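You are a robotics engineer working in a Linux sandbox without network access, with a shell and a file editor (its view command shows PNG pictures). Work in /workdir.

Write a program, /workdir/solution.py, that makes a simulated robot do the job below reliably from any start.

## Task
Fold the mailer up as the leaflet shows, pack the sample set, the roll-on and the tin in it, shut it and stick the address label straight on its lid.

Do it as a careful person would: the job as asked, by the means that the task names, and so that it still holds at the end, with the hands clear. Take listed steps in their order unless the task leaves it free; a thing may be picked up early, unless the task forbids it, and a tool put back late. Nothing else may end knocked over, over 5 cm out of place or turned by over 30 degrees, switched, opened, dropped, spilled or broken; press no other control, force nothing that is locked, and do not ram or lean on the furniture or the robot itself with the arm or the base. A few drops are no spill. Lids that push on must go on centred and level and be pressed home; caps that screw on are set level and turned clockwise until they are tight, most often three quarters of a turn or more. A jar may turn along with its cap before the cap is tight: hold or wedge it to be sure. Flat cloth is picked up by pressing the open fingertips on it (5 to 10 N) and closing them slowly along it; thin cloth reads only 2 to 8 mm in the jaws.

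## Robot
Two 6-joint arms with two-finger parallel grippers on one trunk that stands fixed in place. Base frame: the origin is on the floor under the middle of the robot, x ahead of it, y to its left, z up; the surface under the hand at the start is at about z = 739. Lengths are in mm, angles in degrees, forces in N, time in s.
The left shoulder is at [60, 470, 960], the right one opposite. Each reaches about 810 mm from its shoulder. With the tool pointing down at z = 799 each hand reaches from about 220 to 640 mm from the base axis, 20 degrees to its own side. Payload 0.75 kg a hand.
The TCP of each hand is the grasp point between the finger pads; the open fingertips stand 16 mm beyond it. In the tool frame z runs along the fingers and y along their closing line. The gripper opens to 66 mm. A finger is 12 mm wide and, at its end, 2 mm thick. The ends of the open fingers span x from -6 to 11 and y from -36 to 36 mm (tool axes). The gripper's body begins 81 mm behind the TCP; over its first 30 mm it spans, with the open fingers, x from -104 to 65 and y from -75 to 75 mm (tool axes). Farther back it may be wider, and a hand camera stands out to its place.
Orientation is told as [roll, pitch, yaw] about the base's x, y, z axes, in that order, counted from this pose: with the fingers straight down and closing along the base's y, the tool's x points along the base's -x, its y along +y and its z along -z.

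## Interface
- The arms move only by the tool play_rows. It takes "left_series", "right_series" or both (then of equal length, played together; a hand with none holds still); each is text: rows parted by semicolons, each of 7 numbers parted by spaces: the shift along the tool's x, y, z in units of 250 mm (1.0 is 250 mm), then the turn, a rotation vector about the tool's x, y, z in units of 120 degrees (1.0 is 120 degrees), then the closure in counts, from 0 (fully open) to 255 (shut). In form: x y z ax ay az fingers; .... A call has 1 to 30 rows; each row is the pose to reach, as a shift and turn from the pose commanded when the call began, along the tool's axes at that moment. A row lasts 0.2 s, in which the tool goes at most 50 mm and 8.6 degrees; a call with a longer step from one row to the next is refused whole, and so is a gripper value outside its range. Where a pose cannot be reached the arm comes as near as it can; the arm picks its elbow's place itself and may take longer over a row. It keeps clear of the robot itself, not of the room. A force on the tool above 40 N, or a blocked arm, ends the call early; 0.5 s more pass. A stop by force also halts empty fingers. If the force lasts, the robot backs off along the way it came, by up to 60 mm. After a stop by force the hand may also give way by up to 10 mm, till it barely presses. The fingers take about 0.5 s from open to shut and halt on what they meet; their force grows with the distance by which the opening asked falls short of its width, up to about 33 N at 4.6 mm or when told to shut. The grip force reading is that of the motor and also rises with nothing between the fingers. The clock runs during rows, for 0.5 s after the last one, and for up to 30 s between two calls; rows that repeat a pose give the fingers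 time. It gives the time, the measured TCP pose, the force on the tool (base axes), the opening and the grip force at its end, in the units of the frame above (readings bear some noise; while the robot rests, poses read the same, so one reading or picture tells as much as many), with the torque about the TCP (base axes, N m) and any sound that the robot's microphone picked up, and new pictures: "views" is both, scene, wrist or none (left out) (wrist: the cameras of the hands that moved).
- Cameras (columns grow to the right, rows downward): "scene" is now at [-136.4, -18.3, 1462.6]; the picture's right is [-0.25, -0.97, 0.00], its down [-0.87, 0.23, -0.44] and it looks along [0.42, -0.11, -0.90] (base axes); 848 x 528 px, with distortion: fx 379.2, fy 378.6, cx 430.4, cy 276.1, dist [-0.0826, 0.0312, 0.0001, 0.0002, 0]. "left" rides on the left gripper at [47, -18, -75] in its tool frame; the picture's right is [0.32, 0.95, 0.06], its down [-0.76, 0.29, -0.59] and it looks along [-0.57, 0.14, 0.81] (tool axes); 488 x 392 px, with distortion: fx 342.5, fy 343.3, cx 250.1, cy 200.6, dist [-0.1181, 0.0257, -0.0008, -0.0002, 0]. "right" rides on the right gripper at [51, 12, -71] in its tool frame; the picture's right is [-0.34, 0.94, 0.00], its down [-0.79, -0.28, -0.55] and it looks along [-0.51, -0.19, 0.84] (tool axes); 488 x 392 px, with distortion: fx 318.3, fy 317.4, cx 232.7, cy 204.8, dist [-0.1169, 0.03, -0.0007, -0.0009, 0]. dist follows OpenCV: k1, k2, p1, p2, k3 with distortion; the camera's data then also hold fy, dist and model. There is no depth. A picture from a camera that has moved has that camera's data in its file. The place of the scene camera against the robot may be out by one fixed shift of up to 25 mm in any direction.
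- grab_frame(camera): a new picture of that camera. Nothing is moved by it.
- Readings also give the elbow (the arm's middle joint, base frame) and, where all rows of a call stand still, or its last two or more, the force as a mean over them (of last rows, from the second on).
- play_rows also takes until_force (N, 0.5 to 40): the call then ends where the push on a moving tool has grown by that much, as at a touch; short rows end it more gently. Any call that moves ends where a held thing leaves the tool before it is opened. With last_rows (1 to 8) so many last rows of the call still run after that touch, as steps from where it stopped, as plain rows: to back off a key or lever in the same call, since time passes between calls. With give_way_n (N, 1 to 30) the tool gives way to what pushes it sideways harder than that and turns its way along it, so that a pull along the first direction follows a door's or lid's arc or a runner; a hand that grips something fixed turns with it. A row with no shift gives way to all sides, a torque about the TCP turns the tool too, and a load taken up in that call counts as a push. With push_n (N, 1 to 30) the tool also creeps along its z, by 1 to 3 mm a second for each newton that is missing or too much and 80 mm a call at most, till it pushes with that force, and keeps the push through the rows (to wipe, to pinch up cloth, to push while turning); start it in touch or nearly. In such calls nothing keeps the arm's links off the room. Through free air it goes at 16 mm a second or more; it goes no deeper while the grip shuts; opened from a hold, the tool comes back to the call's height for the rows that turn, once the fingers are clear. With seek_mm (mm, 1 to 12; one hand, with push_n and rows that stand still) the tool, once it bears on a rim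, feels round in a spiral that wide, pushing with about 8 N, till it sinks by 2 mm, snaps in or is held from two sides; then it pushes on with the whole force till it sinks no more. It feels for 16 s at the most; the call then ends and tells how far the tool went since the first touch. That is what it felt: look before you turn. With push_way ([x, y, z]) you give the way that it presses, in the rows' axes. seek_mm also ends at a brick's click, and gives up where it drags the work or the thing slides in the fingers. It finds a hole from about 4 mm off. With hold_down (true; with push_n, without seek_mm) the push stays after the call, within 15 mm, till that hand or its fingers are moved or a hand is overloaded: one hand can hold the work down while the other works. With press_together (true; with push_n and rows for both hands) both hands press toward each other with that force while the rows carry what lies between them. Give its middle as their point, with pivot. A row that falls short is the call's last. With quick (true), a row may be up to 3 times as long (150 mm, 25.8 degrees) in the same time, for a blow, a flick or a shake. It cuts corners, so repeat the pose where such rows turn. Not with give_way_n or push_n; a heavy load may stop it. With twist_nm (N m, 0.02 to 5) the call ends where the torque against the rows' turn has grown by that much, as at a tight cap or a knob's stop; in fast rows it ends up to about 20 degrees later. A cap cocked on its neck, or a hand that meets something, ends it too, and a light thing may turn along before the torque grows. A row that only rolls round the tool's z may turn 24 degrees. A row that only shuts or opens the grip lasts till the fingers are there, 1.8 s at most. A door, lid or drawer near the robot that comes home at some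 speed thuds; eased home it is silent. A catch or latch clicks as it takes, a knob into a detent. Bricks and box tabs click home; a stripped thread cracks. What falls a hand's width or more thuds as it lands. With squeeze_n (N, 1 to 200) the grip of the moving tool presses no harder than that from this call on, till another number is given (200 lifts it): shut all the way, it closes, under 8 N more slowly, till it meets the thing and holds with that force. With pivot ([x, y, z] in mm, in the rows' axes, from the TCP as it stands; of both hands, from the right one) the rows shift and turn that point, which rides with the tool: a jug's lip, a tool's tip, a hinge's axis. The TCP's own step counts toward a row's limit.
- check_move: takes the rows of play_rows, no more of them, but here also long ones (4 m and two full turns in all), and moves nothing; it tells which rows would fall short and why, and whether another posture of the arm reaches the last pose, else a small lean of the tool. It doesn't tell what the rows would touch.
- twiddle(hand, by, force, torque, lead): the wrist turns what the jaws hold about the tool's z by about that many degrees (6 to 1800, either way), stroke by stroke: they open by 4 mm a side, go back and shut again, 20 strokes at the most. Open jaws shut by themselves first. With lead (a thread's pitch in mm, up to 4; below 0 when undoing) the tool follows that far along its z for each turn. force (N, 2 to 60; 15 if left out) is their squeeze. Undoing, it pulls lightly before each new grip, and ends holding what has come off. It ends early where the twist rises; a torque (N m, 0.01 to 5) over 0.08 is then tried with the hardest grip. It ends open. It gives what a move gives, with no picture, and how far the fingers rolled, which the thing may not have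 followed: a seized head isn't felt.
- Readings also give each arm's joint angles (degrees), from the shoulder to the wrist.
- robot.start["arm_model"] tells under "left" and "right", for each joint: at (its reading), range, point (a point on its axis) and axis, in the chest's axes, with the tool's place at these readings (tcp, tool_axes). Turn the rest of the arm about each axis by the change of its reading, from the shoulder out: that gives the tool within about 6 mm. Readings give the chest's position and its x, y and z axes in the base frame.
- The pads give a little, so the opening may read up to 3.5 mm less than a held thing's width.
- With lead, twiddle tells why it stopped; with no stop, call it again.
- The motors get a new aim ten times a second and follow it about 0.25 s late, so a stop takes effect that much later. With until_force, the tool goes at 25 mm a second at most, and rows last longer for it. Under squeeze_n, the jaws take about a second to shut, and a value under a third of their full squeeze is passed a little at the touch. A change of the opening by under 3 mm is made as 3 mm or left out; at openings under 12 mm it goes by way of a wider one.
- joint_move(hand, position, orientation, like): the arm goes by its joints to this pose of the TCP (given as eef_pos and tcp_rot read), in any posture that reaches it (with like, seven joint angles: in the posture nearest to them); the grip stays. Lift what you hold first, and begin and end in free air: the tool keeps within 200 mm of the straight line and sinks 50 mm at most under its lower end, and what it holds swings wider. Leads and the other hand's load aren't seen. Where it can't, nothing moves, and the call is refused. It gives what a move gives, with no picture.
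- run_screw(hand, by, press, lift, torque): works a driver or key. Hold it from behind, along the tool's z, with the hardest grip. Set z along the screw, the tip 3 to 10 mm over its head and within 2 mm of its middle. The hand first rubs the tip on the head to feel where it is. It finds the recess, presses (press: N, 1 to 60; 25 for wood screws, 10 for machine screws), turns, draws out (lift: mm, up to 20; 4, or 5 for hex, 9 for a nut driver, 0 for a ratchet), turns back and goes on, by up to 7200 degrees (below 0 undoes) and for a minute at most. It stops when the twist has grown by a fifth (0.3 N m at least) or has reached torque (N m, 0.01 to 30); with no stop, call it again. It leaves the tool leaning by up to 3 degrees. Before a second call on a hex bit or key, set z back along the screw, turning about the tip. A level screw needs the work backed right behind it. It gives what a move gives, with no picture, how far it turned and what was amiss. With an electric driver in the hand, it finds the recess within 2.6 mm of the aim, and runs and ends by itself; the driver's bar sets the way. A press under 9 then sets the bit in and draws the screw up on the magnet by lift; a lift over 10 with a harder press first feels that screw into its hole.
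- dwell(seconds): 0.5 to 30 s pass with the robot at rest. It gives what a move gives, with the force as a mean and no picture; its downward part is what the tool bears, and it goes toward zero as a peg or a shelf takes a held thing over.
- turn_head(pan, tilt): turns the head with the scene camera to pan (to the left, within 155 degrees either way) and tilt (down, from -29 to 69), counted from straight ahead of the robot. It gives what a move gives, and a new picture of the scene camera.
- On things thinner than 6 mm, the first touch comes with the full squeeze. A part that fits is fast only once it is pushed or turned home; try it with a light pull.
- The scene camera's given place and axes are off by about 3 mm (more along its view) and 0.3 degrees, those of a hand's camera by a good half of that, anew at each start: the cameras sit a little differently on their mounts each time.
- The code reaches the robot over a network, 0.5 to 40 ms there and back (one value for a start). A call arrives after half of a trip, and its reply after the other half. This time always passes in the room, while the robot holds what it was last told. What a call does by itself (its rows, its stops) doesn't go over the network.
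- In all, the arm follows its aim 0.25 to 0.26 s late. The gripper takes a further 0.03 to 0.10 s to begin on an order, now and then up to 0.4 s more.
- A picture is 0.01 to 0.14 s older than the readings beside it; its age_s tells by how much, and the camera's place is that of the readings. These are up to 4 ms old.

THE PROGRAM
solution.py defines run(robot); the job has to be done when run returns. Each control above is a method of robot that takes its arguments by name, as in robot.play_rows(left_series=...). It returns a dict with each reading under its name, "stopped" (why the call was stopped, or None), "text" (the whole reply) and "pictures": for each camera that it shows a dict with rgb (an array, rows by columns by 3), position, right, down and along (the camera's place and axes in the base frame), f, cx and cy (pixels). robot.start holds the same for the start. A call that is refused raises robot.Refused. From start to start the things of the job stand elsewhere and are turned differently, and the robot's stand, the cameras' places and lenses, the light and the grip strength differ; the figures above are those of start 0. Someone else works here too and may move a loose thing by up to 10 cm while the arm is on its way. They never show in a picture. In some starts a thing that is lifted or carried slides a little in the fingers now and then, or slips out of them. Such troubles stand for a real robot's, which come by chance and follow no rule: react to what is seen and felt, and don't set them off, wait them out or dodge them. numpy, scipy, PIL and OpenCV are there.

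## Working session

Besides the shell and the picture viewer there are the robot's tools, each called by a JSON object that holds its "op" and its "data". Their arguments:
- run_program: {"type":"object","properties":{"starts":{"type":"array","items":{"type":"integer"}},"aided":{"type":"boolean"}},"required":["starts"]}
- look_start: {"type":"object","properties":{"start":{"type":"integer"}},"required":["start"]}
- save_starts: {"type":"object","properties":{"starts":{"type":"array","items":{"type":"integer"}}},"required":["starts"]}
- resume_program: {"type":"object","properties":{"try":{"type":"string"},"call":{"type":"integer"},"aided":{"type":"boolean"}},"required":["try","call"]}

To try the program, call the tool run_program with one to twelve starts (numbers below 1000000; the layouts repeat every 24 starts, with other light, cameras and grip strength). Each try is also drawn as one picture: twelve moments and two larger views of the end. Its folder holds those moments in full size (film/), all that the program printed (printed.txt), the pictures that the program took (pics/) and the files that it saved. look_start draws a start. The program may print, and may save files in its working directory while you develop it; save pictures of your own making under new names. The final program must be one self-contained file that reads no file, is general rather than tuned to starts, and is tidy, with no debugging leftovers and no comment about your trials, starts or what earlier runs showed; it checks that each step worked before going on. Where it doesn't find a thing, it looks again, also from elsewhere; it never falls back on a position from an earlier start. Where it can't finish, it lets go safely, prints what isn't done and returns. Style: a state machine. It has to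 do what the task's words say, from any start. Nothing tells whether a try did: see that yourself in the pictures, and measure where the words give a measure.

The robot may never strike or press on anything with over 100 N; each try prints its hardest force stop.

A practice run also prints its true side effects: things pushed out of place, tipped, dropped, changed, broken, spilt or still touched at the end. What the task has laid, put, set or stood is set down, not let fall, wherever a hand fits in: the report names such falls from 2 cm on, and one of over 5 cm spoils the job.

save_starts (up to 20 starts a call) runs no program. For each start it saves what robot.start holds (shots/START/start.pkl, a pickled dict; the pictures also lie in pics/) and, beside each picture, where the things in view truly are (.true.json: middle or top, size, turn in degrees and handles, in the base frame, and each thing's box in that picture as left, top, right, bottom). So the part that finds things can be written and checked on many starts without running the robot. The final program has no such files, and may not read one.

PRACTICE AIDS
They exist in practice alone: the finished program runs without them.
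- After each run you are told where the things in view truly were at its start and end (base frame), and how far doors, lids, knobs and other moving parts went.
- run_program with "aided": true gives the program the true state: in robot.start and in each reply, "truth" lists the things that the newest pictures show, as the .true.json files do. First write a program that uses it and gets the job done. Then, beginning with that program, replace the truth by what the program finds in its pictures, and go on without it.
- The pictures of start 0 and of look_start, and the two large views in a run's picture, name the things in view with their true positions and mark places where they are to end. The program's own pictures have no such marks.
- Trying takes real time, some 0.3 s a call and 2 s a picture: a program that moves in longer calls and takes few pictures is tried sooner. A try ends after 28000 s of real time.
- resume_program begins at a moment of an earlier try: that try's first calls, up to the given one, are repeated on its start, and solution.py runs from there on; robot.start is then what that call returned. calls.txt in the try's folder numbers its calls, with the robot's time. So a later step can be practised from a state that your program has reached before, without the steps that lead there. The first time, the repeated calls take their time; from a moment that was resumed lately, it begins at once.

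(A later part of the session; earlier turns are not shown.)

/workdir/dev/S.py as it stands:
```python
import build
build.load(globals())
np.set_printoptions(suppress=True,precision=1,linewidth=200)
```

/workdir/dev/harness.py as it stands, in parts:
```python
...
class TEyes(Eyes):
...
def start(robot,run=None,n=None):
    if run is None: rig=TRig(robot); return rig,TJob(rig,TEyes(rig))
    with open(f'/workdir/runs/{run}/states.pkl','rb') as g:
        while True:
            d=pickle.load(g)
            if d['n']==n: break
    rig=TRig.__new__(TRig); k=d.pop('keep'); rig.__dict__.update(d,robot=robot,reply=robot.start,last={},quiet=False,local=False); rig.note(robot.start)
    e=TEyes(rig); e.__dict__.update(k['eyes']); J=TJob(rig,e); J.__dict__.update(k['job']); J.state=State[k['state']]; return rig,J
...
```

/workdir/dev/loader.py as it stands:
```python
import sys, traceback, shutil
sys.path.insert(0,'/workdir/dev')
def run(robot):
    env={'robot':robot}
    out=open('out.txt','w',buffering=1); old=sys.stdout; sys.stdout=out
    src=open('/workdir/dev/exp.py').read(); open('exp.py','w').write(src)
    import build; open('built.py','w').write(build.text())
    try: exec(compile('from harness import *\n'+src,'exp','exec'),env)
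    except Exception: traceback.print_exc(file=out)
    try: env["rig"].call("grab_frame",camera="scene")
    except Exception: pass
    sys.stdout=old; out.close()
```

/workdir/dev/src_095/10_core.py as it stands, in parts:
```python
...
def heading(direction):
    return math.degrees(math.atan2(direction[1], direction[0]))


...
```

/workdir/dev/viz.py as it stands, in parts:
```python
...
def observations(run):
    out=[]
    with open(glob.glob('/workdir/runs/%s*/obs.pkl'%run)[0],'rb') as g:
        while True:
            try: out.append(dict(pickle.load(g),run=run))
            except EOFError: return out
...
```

View /workdir/pics/m.png

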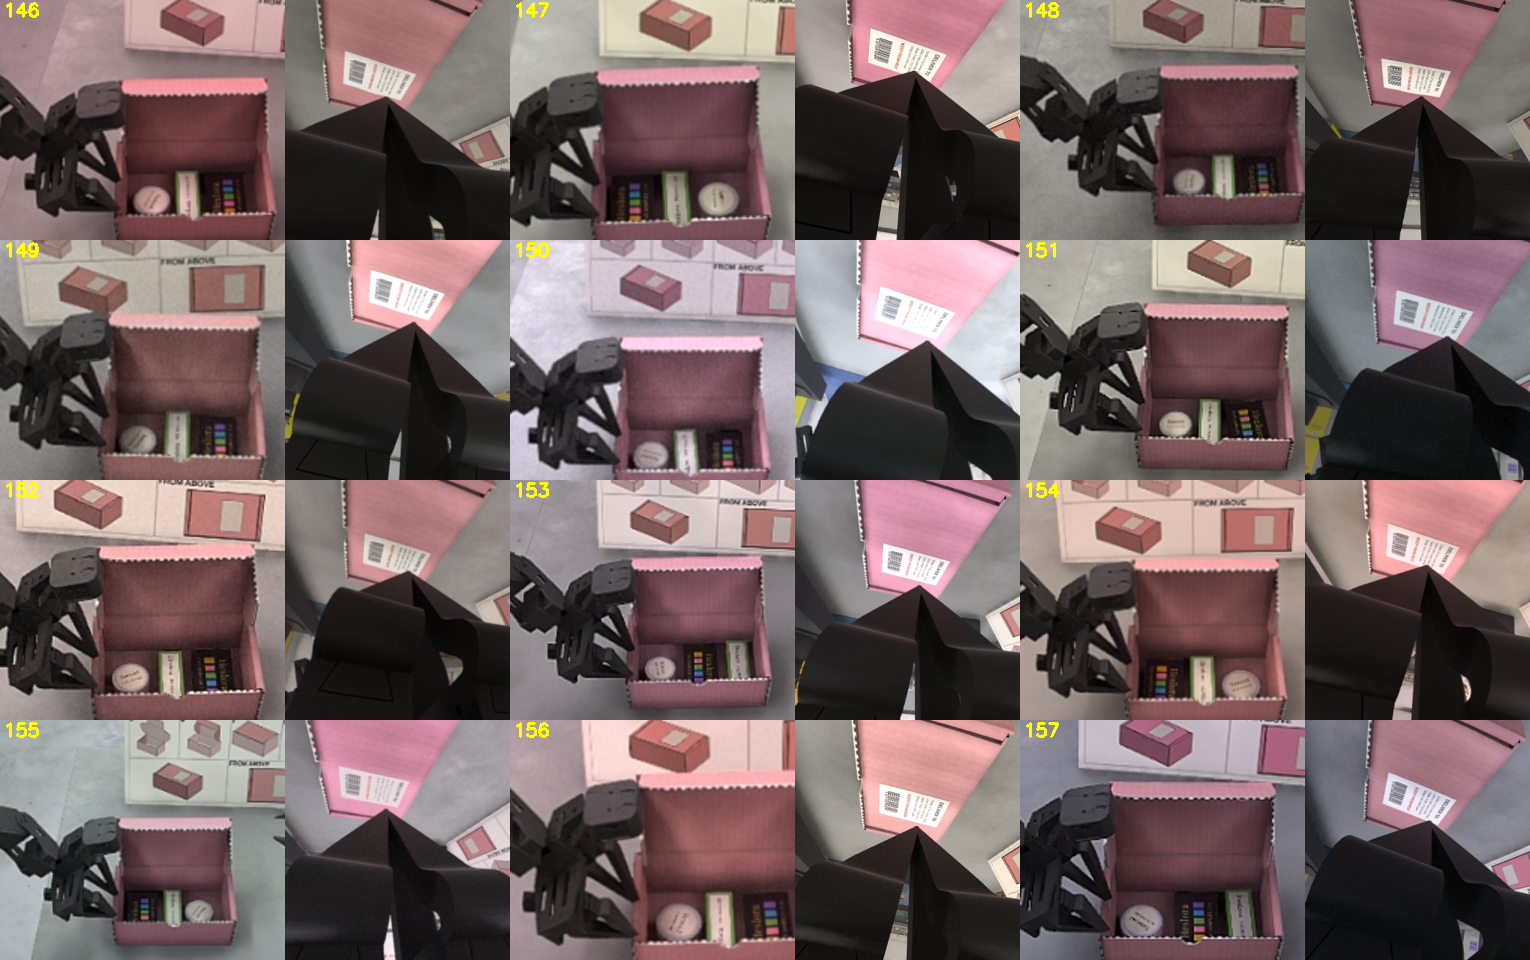

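```bash
cd /workdir/dev; for r in 092_start132 092_start134 092_start138 093_start145 094_start143 093_start141; do echo $r; grep "tuck_in" ../runs/$r/out.txt | tail -8 | cut -c1-120; done; grep -n "split" harness.py | cut -c1-220
```

```text
092_start132
# 707 tuck_in:507 (378 -20 y-2) tf:57 lwt:93 liw:86 ERR 0,1,0 lwt-7 liw+8
  708 1129s tuck_in:508  [R lag 0,0,1 F -5,-4,0 o45]
  709 1132s tuck_in:509 lid:19 tf:80 [R lag 4,-1,6 F 5,3,1 o48]
  710 1134s tuck_in:509 (378 -19 y-2) lid:36 tf:103 [R lag -2,3,4 F -1,0,7 o46]
  711 1135s tuck_in:509 lid:45 tf:117 roll(379,-15,12 y-2 t0) [R lag -5,3,3 F -2,-1,6 o43]
  712 1137s tuck_in:509 (378 -20 y-2) lid:60 tf:126 samp(379,-67,12 y0 t0) roll(379,-16,12 y-2 t0) [R lag -4,4,4 F 0,4,3
  713 1138s tuck_in:509 lid:62 tf:111 [R lag -1,4,5 F 0,3,5 o58]
  714 1139s tuck_in:509 (377 -20 y-2) lid:65 tf:106 samp(379,-68,12 y0 t0) [R lag 5,1,6 F -3,-4,5 o66]
092_start134
  614 1025s tuck_in:507  q 10,-2,123,-135,-63,71
  615 1027s tuck_in:507  [R lag 0,1,1 F -5,-3,-2 o35]
# 618 tuck_in:507 (387 -11 y3) tf:56 lwt:95 liw:85 ERR 0,-1,0 lwt-9 liw+9
  619 1032s tuck_in:508  [R lag 1,3,1 F -4,-3,1 o44]
  620 1037s tuck_in:509 (387 -11 y4) lid:64 tf:106 llw:111 tin(387,41,12 y-163 t0) [R lag 8,2,10 F -3,-4,7 o66]
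092_start138
  627 1072s tuck_in:507 bw:90 q 9,-4,124,-135,-60,79
  628 1074s tuck_in:507  [R lag -1,-1,4 F -6,-2,-1 o44]
# 631 tuck_in:507 (382 -18 y1) tf:58 lwt:93 liw:86 ERR 0,-1,0 lwt-7 liw+8
  632 1078s tuck_in:508  [R lag 0,1,2 F -4,-4,0 o44]
  633 1083s tuck_in:509 lid:67 tf:105 [R lag 5,2,6 F -3,-2,4 o66]
093_start145
# 618 tuck_in:506 (377 -7 y1) tf:57 lwt:93 liw:86 ERR 0,1,0 lwt-7 liw+8
  619 1028s tuck_in:507  [R lag 1,0,2 F -5,-4,-2 o44]
  620 1030s tuck_in:508 lid:20 tf:80 [R lag 4,0,8 F 4,4,1 o46]
  621 1031s tuck_in:508 lid:38 tf:100 llw:94 [R lag -3,3,5 F -1,0,7 o47]
  622 1033s tuck_in:508 lid:47 tf:116 llw:95 [R lag -4,4,3 F -2,-1,7 o45]
  623 1034s tuck_in:508 (377 -6 y1) lid:61 tf:114 llw:98 roll(376,-5,12 y1 t0) [R lag -4,6,5 F -2,0,7 o53]
  624 1035s tuck_in:508 fw:89 lid:68 tf:104 llw:101 [R lag -3,5,5 F -6,-5,6 o65]
  625 1036s tuck_in:508 lid:69 llw:102 [R lag 5,2,6 F -3,-3,5 o65]
094_start143
# 705 tuck_in:521 (376 -8 y1) tf:63 lwt:94 liw:86 ERR 0,-1,0 lwt-8 liw+8
  706 1162s tuck_in:522  [R lag -1,2,1 F -5,-4,0 o48]
  707 1164s tuck_in:523 lid:17 tf:83 [R lag 2,0,8 F 6,4,1 o48]
  708 1166s tuck_in:523 lid:36 tf:103 llw:92 samp(377,-58,10 y-179 t0) [R lag 0,2,4 F 0,1,5 o49]
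  709 1167s tuck_in:523 lid:45 tf:117 llw:93 [R lag -3,4,4 F 0,-1,7 o44]
  710 1169s tuck_in:523 lid:60 llw:95 [R lag -4,5,5 F -2,0,7 o50]
  711 1170s tuck_in:523 lid:68 tf:105 llw:97 [R lag -3,4,5 F -6,-5,8 o63]
  712 1171s tuck_in:523 lid:69 tf:104 llw:98 [R lag 5,1,5 F -3,-5,5 o66]
093_start141
# 625 tuck_in:506 (419 -10 y7) tf:62 lwt:93 liw:87 rwt:94 ERR 1,0,-1 lwt-7 liw+7 rwt-8
  626 1075s tuck_in:507  [R lag 0,2,2 F -6,-4,-1 o47]
  627 1077s tuck_in:508 (419 -10 y6) lid:18 tf:83 [R lag 3,0,8 F 6,5,1 o46]
  628 1078s tuck_in:508 lid:35 tf:104 llw:88 [R lag 0,2,7 F 0,0,7 o47]
  629 1080s tuck_in:508 (419 -10 y7) lid:44 tf:120 llw:89 [R lag -2,3,4 F -1,-1,6 o45]
  630 1082s tuck_in:508 lid:59 tf:121 [R lag -2,4,6 F -1,-1,6 o51]
  631 1083s tuck_in:508 lid:66 tf:111 [R lag -1,5,5 F -6,-4,6 o63]
  632 1084s tuck_in:508 (419 -10 y6) lid:68 tf:105 [R lag 6,0,6 F -2,-2,5 o66]
4:def short(n): return ''.join(w[0] for w in n.split()) if ' ' in n else n
45:    split=0; after=None
48:        if s.split and n>s.split+1:
49:            for i in range(0,n,s.split):
50:                s.move_both({h:p[i:i+s.split] or p[-1:] for h,p in paths.items()},*a,**k)
```

```bash
cd /workdir/dev; python3 - <<'E'
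import glob,cv2,numpy as np
r='../runs/095_start153'; R=sorted(glob.glob(r+'/pics/*right.png'))[-4:-1]; S=sorted(glob.glob(r+'/pics/*scene.png'))[-6:-3]
print([x[-13:] for x in R+S])
cv2.imwrite('/workdir/pics/m.png',np.vstack([np.hstack([cv2.imread(x) for x in R]),np.hstack([cv2.resize(cv2.imread(x)[110:306,290:534],(488,392),interpolation=cv2.INTER_CUBIC) for x in S])]))
E
tail -62 ../runs/095_start153/calls.txt | head -22 | cut -c1-150
```

```text
['625_right.png', '632_right.png', '643_right.png', '628_scene.png', '633_scene.png', '644_scene.png']
590 1004.3 s grab_frame
591 1010.9 s play_rows
592 1019.4 s dwell
593 1022.1 s play_rows
594 1023.2 s dwell
595 1023.2 s grab_frame
596 1023.2 s grab_frame
597 1025.8 s play_rows
598 1025.9 s grab_frame
599 1028.3 s joint_move
600 1030.0 s play_rows
601 1031.0 s dwell
602 1031.0 s grab_frame
603 1031.1 s grab_frame
604 1033.9 s play_rows
605 1039.4 s play_rows
606 1040.6 s play_rows
607 1042.5 s play_rows
608 1043.6 s play_rows
609 1045.6 s play_rows
610 1054.1 s dwell
611 1055.8 s play_rows
```

View /workdir/pics/m.png

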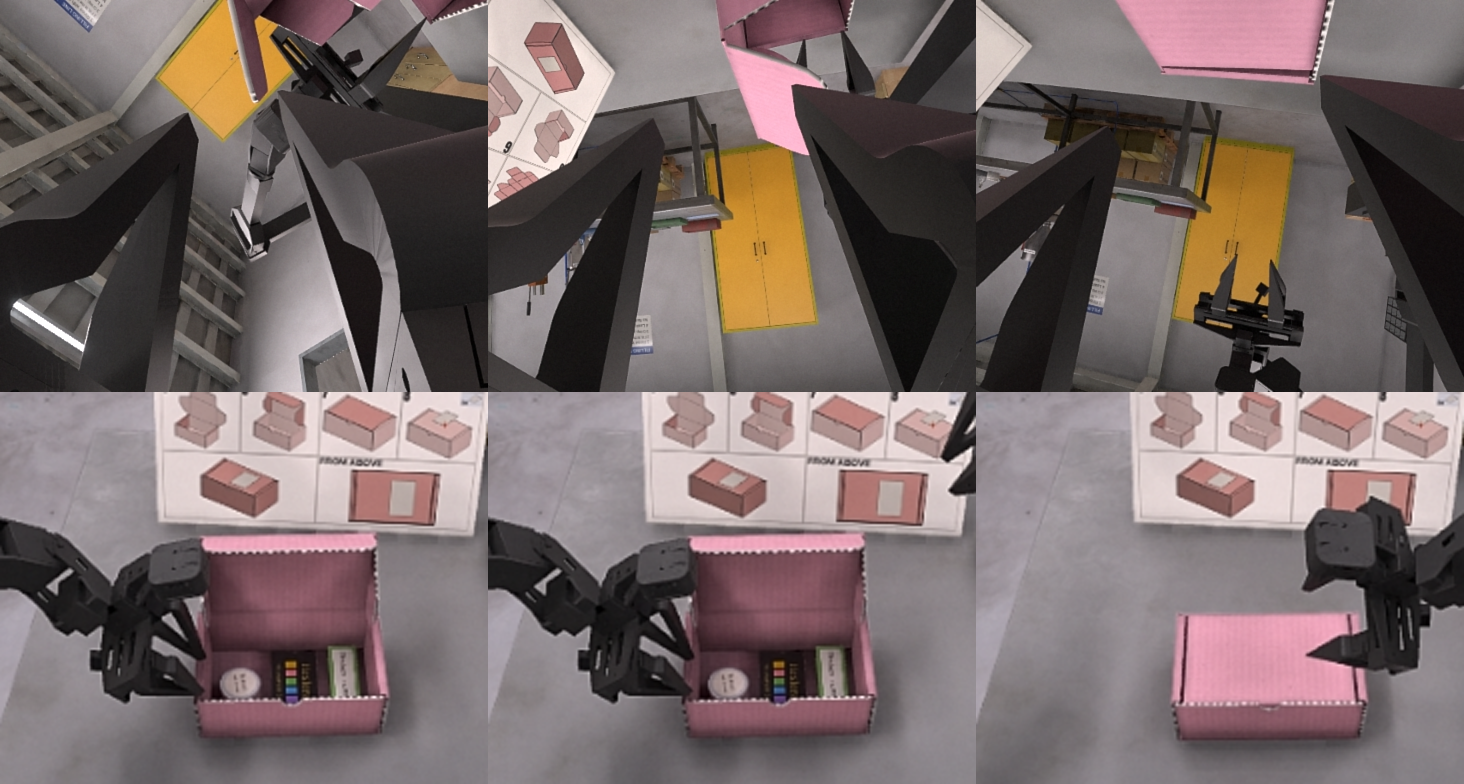

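```bash
cd /workdir/dev; cp exp.py exp_forced.py; cat > exp.py <<'E'
TEyes.cheat=False
rig,J=start(robot)
F=J.folding; f=F.tuck_in
def g():
    rig.split=2
    try: f()
    finally: rig.split=0
F.tuck_in=g
J.until='PEEL_LABEL'
J.run(); print('\nEND',J.state)
E
cp loader.py ../solution.py
```

```text
(no output)
```

{"op": "run_program", "data": {"starts": [153,125], "aided": true}}

```text
start 153: the program ran to its end; ended at 1117 s after 649 calls; force stops 0; side effects: none; picture: runs/096_start153/film.png
truly, at the start (base frame, mm): mailer middle [262.0, -52.0, 732.0], turned -126.0 degrees; sample set middle [572.0, 109.0, 739.0], turned 55.0 degrees; mailer inside top [265.0, -54.0, 734.0], turned -126.0 degrees; roll-on middle [447.0, 184.0, 739.0], turned -39.0 degrees; tin middle [259.0, 183.0, 739.0], turned 109.0 degrees; address label middle [542.0, -378.0, 806.0], turned -79.0 degrees; mailer lid middle [413.0, -163.0, 732.0], turned to -0.0 degrees (shut 90.0, open 0.0); mailer back wall middle [339.0, -108.0, 732.0], turned to -0.0 degrees (shut 90.0, open 0.0); mailer left lid wing middle [481.0, -71.0, 732.0], turned to 0.0 degrees (shut 90.0, open 0.0); mailer left back ear middle [409.0, -9.0, 732.0], turned to 0.0 degrees (shut 90.0, open 0.0); mailer tuck flap middle [486.0, -215.0, 732.0], turned to -0.0 degrees (shut 90.0, open 0.0); mailer right lid wing middle [346.0, -254.0, 732.0], turned to 0.0 degrees (shut 90.0, open 0.0); mailer right back ear middle [266.0, -205.0, 732.0], turned to 0.0 degrees (shut 90.0, open 0.0); mailer left outer wall middle [341.0, 56.0, 732.0], turned to -0.0 degrees (shut 90.0, open 0.0); mailer left wall top middle [364.0, 88.0, 732.0], turned to 0.0 degrees (shut 90.0, open 0.0);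 mailer left inner wall middle [387.0, 119.0, 732.0], turned to 0.0 degrees (shut 90.0, open 0.0)
truly, at the end (base frame, mm): mailer middle [371.0, -19.0, 732.0], turned -89.0 degrees; sample set middle [372.0, -24.0, 742.0], turned -179.0 degrees; mailer inside top [375.0, -19.0, 734.0], turned -89.0 degrees; roll-on middle [373.0, -78.0, 742.0], turned -179.0 degrees; address label middle [542.0, -378.0, 806.0], turned -79.0 degrees; mailer right wall top middle [373.0, -114.0, 803.0], turned to 94.1 degrees (shut 90.0, open 0.0); mailer left wall top middle [370.0, 76.0, 803.0], turned to 93.3 degrees (shut 90.0, open 0.0); mailer right outer wall middle [373.0, -117.0, 768.0], turned to 89.6 degrees (shut 90.0, open 0.0); mailer right front ear middle [340.0, -114.0, 767.0], turned to 89.5 degrees (shut 90.0, open 0.0); mailer right lid wing middle [374.0, -105.0, 775.0], turned to 92.4 degrees (shut 90.0, open 0.0); mailer left outer wall middle [370.0, 80.0, 768.0], turned to 89.6 degrees (shut 90.0, open 0.0); mailer right inner wall middle [373.0, -110.0, 768.0], turned to 85.3 degrees (shut 90.0, open 0.0); mailer left lid wing middle [371.0, 68.0, 775.0], turned to 91.3 degrees (shut 90.0, open 0.0); mailer left inner wall middle [370.0, 73.0, 768.0], turned to 86.1 degrees (shut 90.0, open 0.0); label feeder middle [585.0, -370.0, 768.0], turned -79.0 degrees; mailer lid middle [372.0, -19.0, 801.0], turned to 91.2 degrees (shut 90.0, open 0.0)
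truly, parts that move: mailer lid turns from 90 (shut) to 0 (open) degrees: -0 at the start, -2 to 91.2 on the way, 91.2 at the end; mailer back wall turns from 90 (shut) to 0 (open) degrees: -0 at the start, -0 to 91.1 on the way, 91.1 at the end; mailer left lid wing turns from 90 (shut) to 0 (open) degrees: 0 at the start, -1.5 to 154.4 on the way, 91.3 at the end; mailer left back ear turns from 90 (shut) to 0 (open) degrees: 0 at the start, 0 to 146.7 on the way, 89.5 at the end; mailer tuck flap turns from 90 (shut) to 0 (open) degrees: -0 at the start, -2.2 to 121.1 on the way, 88.4 at the end; mailer right lid wing turns from 90 (shut) to 0 (open) degrees: 0 at the start, -0.1 to 155.6 on the way, 92.4 at the end; mailer right back ear turns from 90 (shut) to 0 (open) degrees: 0 at the start, 0 to 147.7 on the way, 89.5 at the end; mailer left outer wall turns from 90 (shut) to 0 (open) degrees: -0 at the start, -0 to 90.4 on the way, 89.6 at the end

start 125: the program ran to its end; ended at 1068 s after 643 calls; force stops 0; side effects: none; picture: runs/096_start125/film.png
truly, at the start (base frame, mm): mailer middle [307.0, 11.0, 747.0], turned -60.0 degrees; sample set middle [546.0, 281.0, 753.0], turned 144.0 degrees; mailer inside top [311.0, 13.0, 748.0], turned -60.0 degrees; roll-on middle [366.0, 305.0, 753.0], turned 157.0 degrees; tin middle [291.0, 273.0, 754.0], turned -107.0 degrees; address label middle [414.0, -347.0, 820.0], turned -95.0 degrees; mailer right outer wall middle [374.0, -105.0, 747.0], turned to -0.0 degrees (shut 90.0, open 0.0); mailer right front ear middle [287.0, -141.0, 747.0], turned to -0.0 degrees (shut 90.0, open 0.0); mailer right wall top middle [394.0, -139.0, 747.0], turned to 0.0 degrees (shut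 90.0, open 0.0); mailer right inner wall middle [413.0, -172.0, 747.0], turned to 0.0 degrees (shut 90.0, open 0.0); mailer right back ear middle [449.0, -48.0, 747.0], turned to 0.0 degrees (shut 90.0, open 0.0); mailer front wall middle [226.0, -36.0, 747.0], turned to 0.0 degrees (shut 90.0, open 0.0); mailer left back ear middle [328.0, 162.0, 747.0], turned to 0.0 degrees (shut 90.0, open 0.0); mailer back wall middle [389.0, 58.0, 747.0], turned to -0.0 degrees (shut 90.0, open 0.0); mailer left outer wall middle [241.0, 127.0, 747.0], turned to -0.0 degrees (shut 90.0, open 0.0); mailer left wall top middle [221.0, 161.0, 747.0], turned to 0.0 degrees (shut 90.0, open 0.0)
truly, at the end (base frame, mm): mailer middle [378.0, -20.0, 747.0], turned -90.0 degrees; sample set middle [380.0, -67.0, 756.0], turned 1.0 degrees; mailer inside top [382.0, -20.0, 748.0], turned -90.0 degrees; roll-on middle [378.0, -15.0, 756.0], turned -179.0 degrees; tin middle [377.0, 37.0, 757.0], turned 169.0 degrees; address label middle [414.0, -347.0, 820.0], turned -95.0 degrees; label feeder middle [457.0, -351.0, 783.0], turned -95.0 degrees; mailer right wall top middle [378.0, -115.0, 817.0], turned to 93.5 degrees (shut 90.0, open 0.0); mailer left wall top middle [377.0, 75.0, 817.0], turned to 93.2 degrees (shut 90.0, open 0.0); mailer right outer wall middle [378.0, -119.0, 782.0], turned to 89.6 degrees (shut 90.0, open 0.0); mailer right front ear middle [345.0, -115.0, 781.0], turned to 89.5 degrees (shut 90.0, open 0.0); mailer left outer wall middle [377.0, 78.0, 782.0], turned to 89.6 degrees (shut 90.0, open 0.0); mailer right lid wing middle [380.0, -105.0, 789.0], turned to 94.0 degrees (shut 90.0, open 0.0); mailer right inner wall middle [378.0, -111.0, 782.0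], turned to 86.0 degrees (shut 90.0, open 0.0); mailer left lid wing middle [378.0, 66.0, 789.0], turned to 92.6 degrees (shut 90.0, open 0.0); mailer left inner wall middle [377.0, 71.0, 782.0], turned to 86.3 degrees (shut 90.0, open 0.0)
truly, parts that move: mailer right outer wall turns from 90 (shut) to 0 (open) degrees: -0 at the start, -0.1 to 90.3 on the way, 89.6 at the end; mailer right front ear turns from 90 (shut) to 0 (open) degrees: -0 at the start, -24.8 to 145.1 on the way, 89.5 at the end; mailer right wall top turns from 90 (shut) to 0 (open) degrees: 0 at the start, 0 to 98.3 on the way, 93.5 at the end; mailer right inner wall turns from 90 (shut) to 0 (open) degrees: 0 at the start, 0 to 109.6 on the way, 86 at the end; mailer right back ear turns from 90 (shut) to 0 (open) degrees: 0 at the start, 0 to 150.4 on the way, 89.6 at the end; mailer front wall turns from 90 (shut) to 0 (open) degrees: 0 at the start, 0 to 147 on the way, 89.3 at the end; mailer left back ear turns from 90 (shut) to 0 (open) degrees: 0 at the start, 0 to 145.3 on the way, 89.5 at the end; mailer back wall turns from 90 (shut) to 0 (open) degrees: -0 at the start, -0 to 91.4 on the way, 91.1 at the end
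```

```bash
cd /workdir/dev; cp solution_095.py ../solution.py; ./ov 096; for r in 096_start153 096_start125; do echo $r; grep "tuck_in\|roll_in:3.*lw" ../runs/$r/out.txt | tail -19 | cut -c1-130; done
```

```text
096_start125 642 END State.DONE
096_start153 294 FOLD_RIGHT_EARS: the right back ear stands at 2 degrees; 648 END State.DONE
096_start153
# 574 roll_in:357 (377 -16 y1) lwt:93 llw:91 rwt:94 riw:85 ERR 0,0,0 lwt-7 rwt-8 riw+9
# 602 roll_in:353 (376 -17 y0) lwt:93 liw:86 rwt:94 riw:85 rlw:79 ERR 0,0,0 lwt-7 liw+8 rwt-8 riw+9
  604 1028s roll_in:355 (376 -16 y1) lid:0 rlw:156 samp(377,-22,12 y-179 t0) roll(378,-75,12 y-179 t0) tin(378,39,12 y-172 t0) [R 
  605 1037s roll_in:356 rlw:155
  606 1038s roll_in:357 rlw:92 [R lag -1,-2,0 F 5,2,-3 o57]
# 609 roll_in:357 (376 -16 y1) lwt:93 liw:86 rwt:94 rlw:92 ERR 1,0,0 lwt-7 liw+8 rwt-8
  624 1071s tuck_in:522  q 8,-3,124,-133,-60,72
  625 1072s tuck_in:522  [R lag 0,0,1 F -4,-2,-1 o46]
# 628 tuck_in:522 (377 -16 y1) tf:58 lwt:93 liw:86 ERR 0,0,0 lwt-7 liw+8
  629 1076s tuck_in:523  [R lag 1,0,2 F -5,-4,0 o46]
  630 1078s tuck_in:524 lid:12 tf:71 [R lag 3,-1,7 F 7,5,0 o46]
  631 1080s tuck_in:524 lid:23 tf:88 [R lag 3,0,8 F 4,1,2 o46]
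  632 1081s tuck_in:524 lid:36 tf:104 [R lag -1,4,4 F -1,0,6 o46]
  633 1082s tuck_in:524 lid:42 tf:115 [R lag -2,4,3 F -2,-1,5 o44]
  634 1084s tuck_in:524 lid:48 tf:121 [R lag -1,4,4 F -2,-1,7 o44]
  635 1084s tuck_in:524 lid:58 tf:119 [R lag -3,4,5 F -2,-1,7 o51]
  636 1085s tuck_in:524 lid:61 tf:112 [R lag -3,4,6 F -1,1,6 o59]
  637 1086s tuck_in:524 lid:63 tf:106 [R lag 6,1,8 F 1,1,-2 o64]
  638 1087s tuck_in:524 lid:66 tf:105 [R lag 5,1,7 F -3,-4,5 o64]
096_start125
  565 922s roll_in:357 llw:93 [L lag 0,3,0 F 5,-2,-3 o57]
# 568 roll_in:357 (382 -17 y1) lwt:93 llw:93 rwt:94 riw:86 ERR -1,0,0 lwt-7 rwt-8 riw+8
# 596 roll_in:353 (381 -17 y1) lwt:93 liw:86 rwt:94 rlw:79 ERR 0,-1,0 lwt-7 liw+8 rwt-8
  598 979s roll_in:355 lid:0 rlw:158 [R lag 0,2,-1 F -4,-5,1 o18]
  600 989s roll_in:357 rlw:94 [R lag 1,-3,1 F 5,2,-4 o57]
# 603 roll_in:357 (381 -17 y1) lwt:93 liw:86 rwt:94 rlw:94 ERR 0,-1,0 lwt-7 liw+8 rwt-8
  618 1021s tuck_in:522  q 9,-6,123,-136,-63,77
  619 1022s tuck_in:522  [R lag -2,1,0 F -5,-2,-1 o45]
# 622 tuck_in:522 (381 -17 y1) tf:58 lwt:93 liw:86 ERR 0,-1,0 lwt-7 liw+8
  623 1026s tuck_in:523  [R lag -1,1,1 F -6,-4,0 o45]
  624 1028s tuck_in:524 lid:13 tf:72 [R lag 1,0,7 F 6,4,1 o45]
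  625 1029s tuck_in:524 lid:22 tf:88 [R lag 3,1,10 F 4,3,2 o48]
  626 1031s tuck_in:524 lid:37 tf:101 [R lag -2,3,4 F 0,0,6 o48]
  627 1032s tuck_in:524 lid:42 tf:111 [R lag -3,4,4 F -1,-1,6 o46]
  628 1033s tuck_in:524 lid:49 tf:119 [R lag -2,4,4 F 0,0,6 o45]
  629 1034s tuck_in:524 (381 -18 y1) lid:61 tf:117 samp(383,-65,10 y1 t0) [R lag -5,4,3 F -2,-1,4 o52]
  630 1035s tuck_in:524 lid:64 tf:110 [R lag -3,4,4 F -2,1,5 o59]
  631 1037s tuck_in:524 tf:106 [R lag 6,0,6 F 0,-1,-2 o65]
  632 1037s tuck_in:524 lid:68 tf:105 [R lag 5,1,5 F -2,-4,4 o65]
```

```bash
cd /workdir/dev; ./show 096_start153 276 312 150; grep -l "back ear stands" ../runs/0[6-9]*/out.txt ../runs/0[6-9]*/printed.txt 2>/dev/null | while read f; do echo $f $(grep -o "[A-Z_]*: the [a-z]* back ear stands at [-0-9]*" $f); done
```

```text
  276 414s clear_view:40 (406 42 y3) q 7,-12,120,1,74,5
# seek address label (546 -378 y10) ERR 1,1,-1
# 278 hold_back_wall:138 (406 42 y3) lbe:8 ERR 0,0,0 
  279 417s drag:144 (384 34 y-1) fw:86 bw:87 [L lag -10,-6,-9 F -3,2,5 o3]
  280 417s bear_down:333 bw:86 [L lag 1,1,-3 F 2,0,13 o4]
# 281 slide_held:169 (384 34 y-1) lbe:8 ERR 0,1,0 
  282 420s roll_in:353  q 12,12,110,53,84,-73
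  283 422s roll_in:353  [R lag -1,0,-1 F -6,-2,2 o0]
# 286 roll_in:353 (384 34 y-1) lbe:8 rbe:0 ERR 1,1,0 
  287 426s roll_in:354  [R lag -3,-1,-2 F 0,0,2 o0]
  288 431s roll_in:355 (375 42 y-7) bw:88 low:1 lbe:15 rbe:13 [R lag 9,-11,-4 F -4,-10,3 o19]
  289 439s roll_in:356 (376 42 y-7) lbe:14
  290 441s roll_in:357 (377 38 y-4) bw:89 low:0 lbe:11 rbe:0 [R lag 1,-2,-1 F 4,1,-5 o57]
# 293 roll_in:357 (377 38 y-4) lbe:10 rbe:0 ERR 1,0,0 lbe-6
  294 446s roll_in:357 (378 38 y-4) lbe:10 [R lag 2,0,-1 F 4,2,-2 o57]FOLD_RIGHT_EARS: the right back ear stands at 2 degrees
#! recover
## 294 446s FOLD_RIGHT_EARS 
  295 448s clear_view:40 (378 37 y-4) q 6,-12,121,1,74,4
# seek address label (546 -378 y10) ERR 1,1,-1
# 297 hold_back_wall:138 (378 37 y-4) lbe:10 ERR 0,1,0 lbe-6
  298 450s drag:144 (409 43 y3) bw:90 lbe:8 [L lag 3,7,-8 F 5,-2,-3 o2]
  299 451s bear_down:333 (410 43 y3) lbe:9 [L lag 0,0,0 F 4,-1,13 o2]
# 300 slide_held:169 (410 43 y3) lbe:9 ERR 0,1,0 
  301 453s roll_in:353  q 13,12,110,54,82,-83
  302 456s roll_in:353  [R lag 0,-1,-1 F -8,-3,2 o0]
# 305 roll_in:353 (410 43 y3) lbe:9 rbe:0 ERR 1,1,0 
  306 459s roll_in:354  [R lag -3,1,-3 F 1,1,1 o0]
  307 465s roll_in:355 (411 43 y4) bw:89 lbe:8 rbe:148 rlw:1 [R lag 5,-6,-2 F -6,-8,3 o19]
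  308 473s roll_in:356 rbe:147
  309 475s roll_in:357 rbe:87 [R lag 2,-1,-1 F 6,3,-3 o57]
# 312 roll_in:357 (411 43 y4) rbe:87 ERR 1,0,0 
../runs/065_start35/out.txt START_BACK_WALL: the left back ear stands at 6
../runs/092_start132/out.txt START_BACK_WALL: the left back ear stands at 9
../runs/092_start135/out.txt FOLD_RIGHT_EARS: the right back ear stands at 14
../runs/096_start153/out.txt FOLD_RIGHT_EARS: the right back ear stands at 2
../runs/078_start88/printed.txt FOLD_RIGHT_EARS: the right back ear stands at 6
../runs/078_start90/printed.txt FOLD_RIGHT_EARS: the right back ear stands at 11
../runs/089_start130/printed.txt FOLD_RIGHT_EARS: the right back ear stands at 1
```

```bash
cd /workdir/dev; grep -B11 "right back ear stands" ../runs/092_start135/out.txt | cut -c1-130; cat > t92.py <<'E'
from viz import *
from harness import iv
R=[]
for run in sorted(glob.glob('../runs/0[789]*_start*')):
  try: O=observations(run[8:])
  except IndexError: continue
  E=[o for o in O if o['loose']==('right back ear',) and o['true']]
  for a,b in zip(E[::2],E[1::2]): R.append((round(a['true'][1]['back wall'],1),round(a['true'][1]['lid'],1),round(b['true'][1]['right back ear']),round(heading(b['true'][0][:3,0])-heading(a['true'][0][:3,0])),round(b['prior'][1]['back wall'],1)))
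print(sorted(R)[:16],len(R),np.median(R,0))
E
python3 t92.py; cat t32b.py | head -30
```

```text
  321 468s drag:145 (394 31 y0 t3) bw:79 lbe:6 [L lag -4,-1,-10 F -3,2,4 o4]
  322 469s bear_down:323 (392 32 y1) bw:82 lbe:5 [L lag -3,2,-9 F 1,-1,12 o4]
# 323 slide_held:170 (392 32 y1)  ERR 0,1,-1 
  324 472s roll_in:343 bw:83 q 11,12,109,53,84,-71
  325 474s roll_in:343  [R lag -2,0,-1 F -8,-4,2 o0]
# 328 roll_in:343 (392 32 y1) rbe:0 ERR -1,0,0 
  329 477s roll_in:344  [R lag -4,3,-4 F -3,-2,3 o0]
  330 483s roll_in:345 (384 39 y-6 t2) bw:87 low:2 lbe:13 rbe:15 rlw:-1 [R lag 8,-9,-3 F -4,-7,2 o19]
  331 491s roll_in:346 (385 39 y-6 t2)
  332 493s roll_in:347 (387 37 y-4) bw:88 low:0 lbe:11 rbe:12 [R lag 1,-1,2 F 4,1,-4 o57]
# 335 roll_in:347 (387 37 y-4) bw:88 lbe:11 rbe:12 ERR -1,0,0 lid-10 lbe-7
  336 498s roll_in:347 (387 36 y-4) fw:86 lbe:10 [R lag 0,0,-1 F 5,1,-2 o57]FOLD_RIGHT_EARS: the right back ear stands at 14 degre
[(82.9, 0.1, 12, -5, np.float64(83.1)), (86.1, 0.4, 0, -3, np.float64(86.1)), (87.0, 0.7, 87, 0, np.float64(87.3)), (88.7, 0.0, 87, 2, np.float64(86.6)), (88.7, 0.5, 86, -1, np.float64(88.9)), (88.8, 0.7, 88, 1, np.float64(88.6)), (88.9, 0.6, 86, 1, np.float64(88.8)), (88.9, 0.9, 86, 0, np.float64(89.0)), (89.0, 0.3, 86, 1, np.float64(89.2)), (89.0, 0.8, 86, 0, np.float64(89.2)), (89.1, 0.8, 87, 0, np.float64(89.4)), (89.3, 0.6, 86, 1, np.float64(89.5)), (89.3, 0.7, 86, 1, np.float64(89.5)), (89.4, -0.1, 87, 0, np.float64(89.4)), (89.4, 0.6, 83, 1, np.float64(89.7)), (89.4, 0.6, 87, 1, np.float64(89.6))] 52 [89.7  0.4 86.   0.  89.9]
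# kinematic dry run of parking and packing, with clearance along all rows
from t32 import *
class Dry(Rig):
    def call(s,*a,**k): pass
    def swing(s,side,ways): a=s.arms[side]; a.q=a.posture_for(ways); a.aim=Way(ways[0].pose,a.aim.opening); a.command=a.holding
    def move_both(s,paths,speed=160,**k):
        for side,ws in in_rows(paths,{h:s.arms[h].aim for h in paths},speed).items():
            a=s.arms[side]; ob=s.J.eyes.obstacles(); by=caller(('30_motion','t32b'))
            for w in ws:
                q,m=a.angles_for(w.pose,a.q); check(m<2,'no reach '+by); a.q=q; s.t+=.2; s.tc+=.2*(a.hold==Hold.GOODS)
                for n,(F_,lo,hi) in ob.items():
                    if n in GOODS or s.J.eyes.mailer.folds['back wall']<45 and n in PANELS or n=='floor': continue
                    p=apply(inverse(F_)@w.pose,hand_points(max(w.opening,a.opening*(a.hold==Hold.GOODS)))); d=np.linalg.norm(p-np.clip(p,lo,hi),axis=1).min()
                    if d<s.near.get((by,short(n)),6): s.near[by,short(n)]=d
            a.aim=ws[-1]; a.opening=ws[-1].opening or s.w
def dry(k,offs=None,moved=None):
    J=setup(k); rig=J.rig; rig.__class__=Dry; rig.J=J; rig.near={}; rig.t=rig.tc=0; rig.w=0; e=J.eyes; C=J.carrying; del C.park
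    if offs is not None: rig.arms['left'].offsets=offs
    def look(n): rig.w=e.goods[n].size[1]; J.log.append(n[0]+showp(e.goods[n].place)); return e.goods[n]
    C.look_closely=look; e.look_inside=lambda:None; J.folding.release=lambda s:None; dn=C.draw_nearer
    C.draw_nearer=lambda n,*a:(J.log.append('DRAW '+n[0]+showp(e.goods[n].place)),dn(n,*a))[1]
    td=C.touch_down
    def tdn(w,*a):
        R=w['left'].pose[:3,:3]; z=R[:,2]; J.log.append('L%.0f/%.0f/%s'%(np.degrees(np.arccos(-z[2])),heading(-z),'side' if abs(R[2,1])>.1 else 'rake')); td(w,*a)
    C.touch_down=tdn; dg=C.drag; C.drag=lambda s,a,b,*f:(J.log.append("T"+showp(b)),dg(s,a,b,*f))
    try:
        for i in range(12):
            if J.lay_out()!=State.LAY_OUT: break
        e.mailer=Mailer(PACKING_PLACE).folded(BOX); J.log.append('PACK')
        if moved: moved(e)
```

```bash
cd /workdir && cmp solution.py dev/solution_095.py && echo same && wc solution.py && ls dev/src
```

```text
same
  2514  13885 124028 solution.py
10_core.py
15_pictures.py
20_mailer.py
30_motion.py
40_finding.py
50_eyes.py
60_hands.py
70_carrying.py
80_job.py
```

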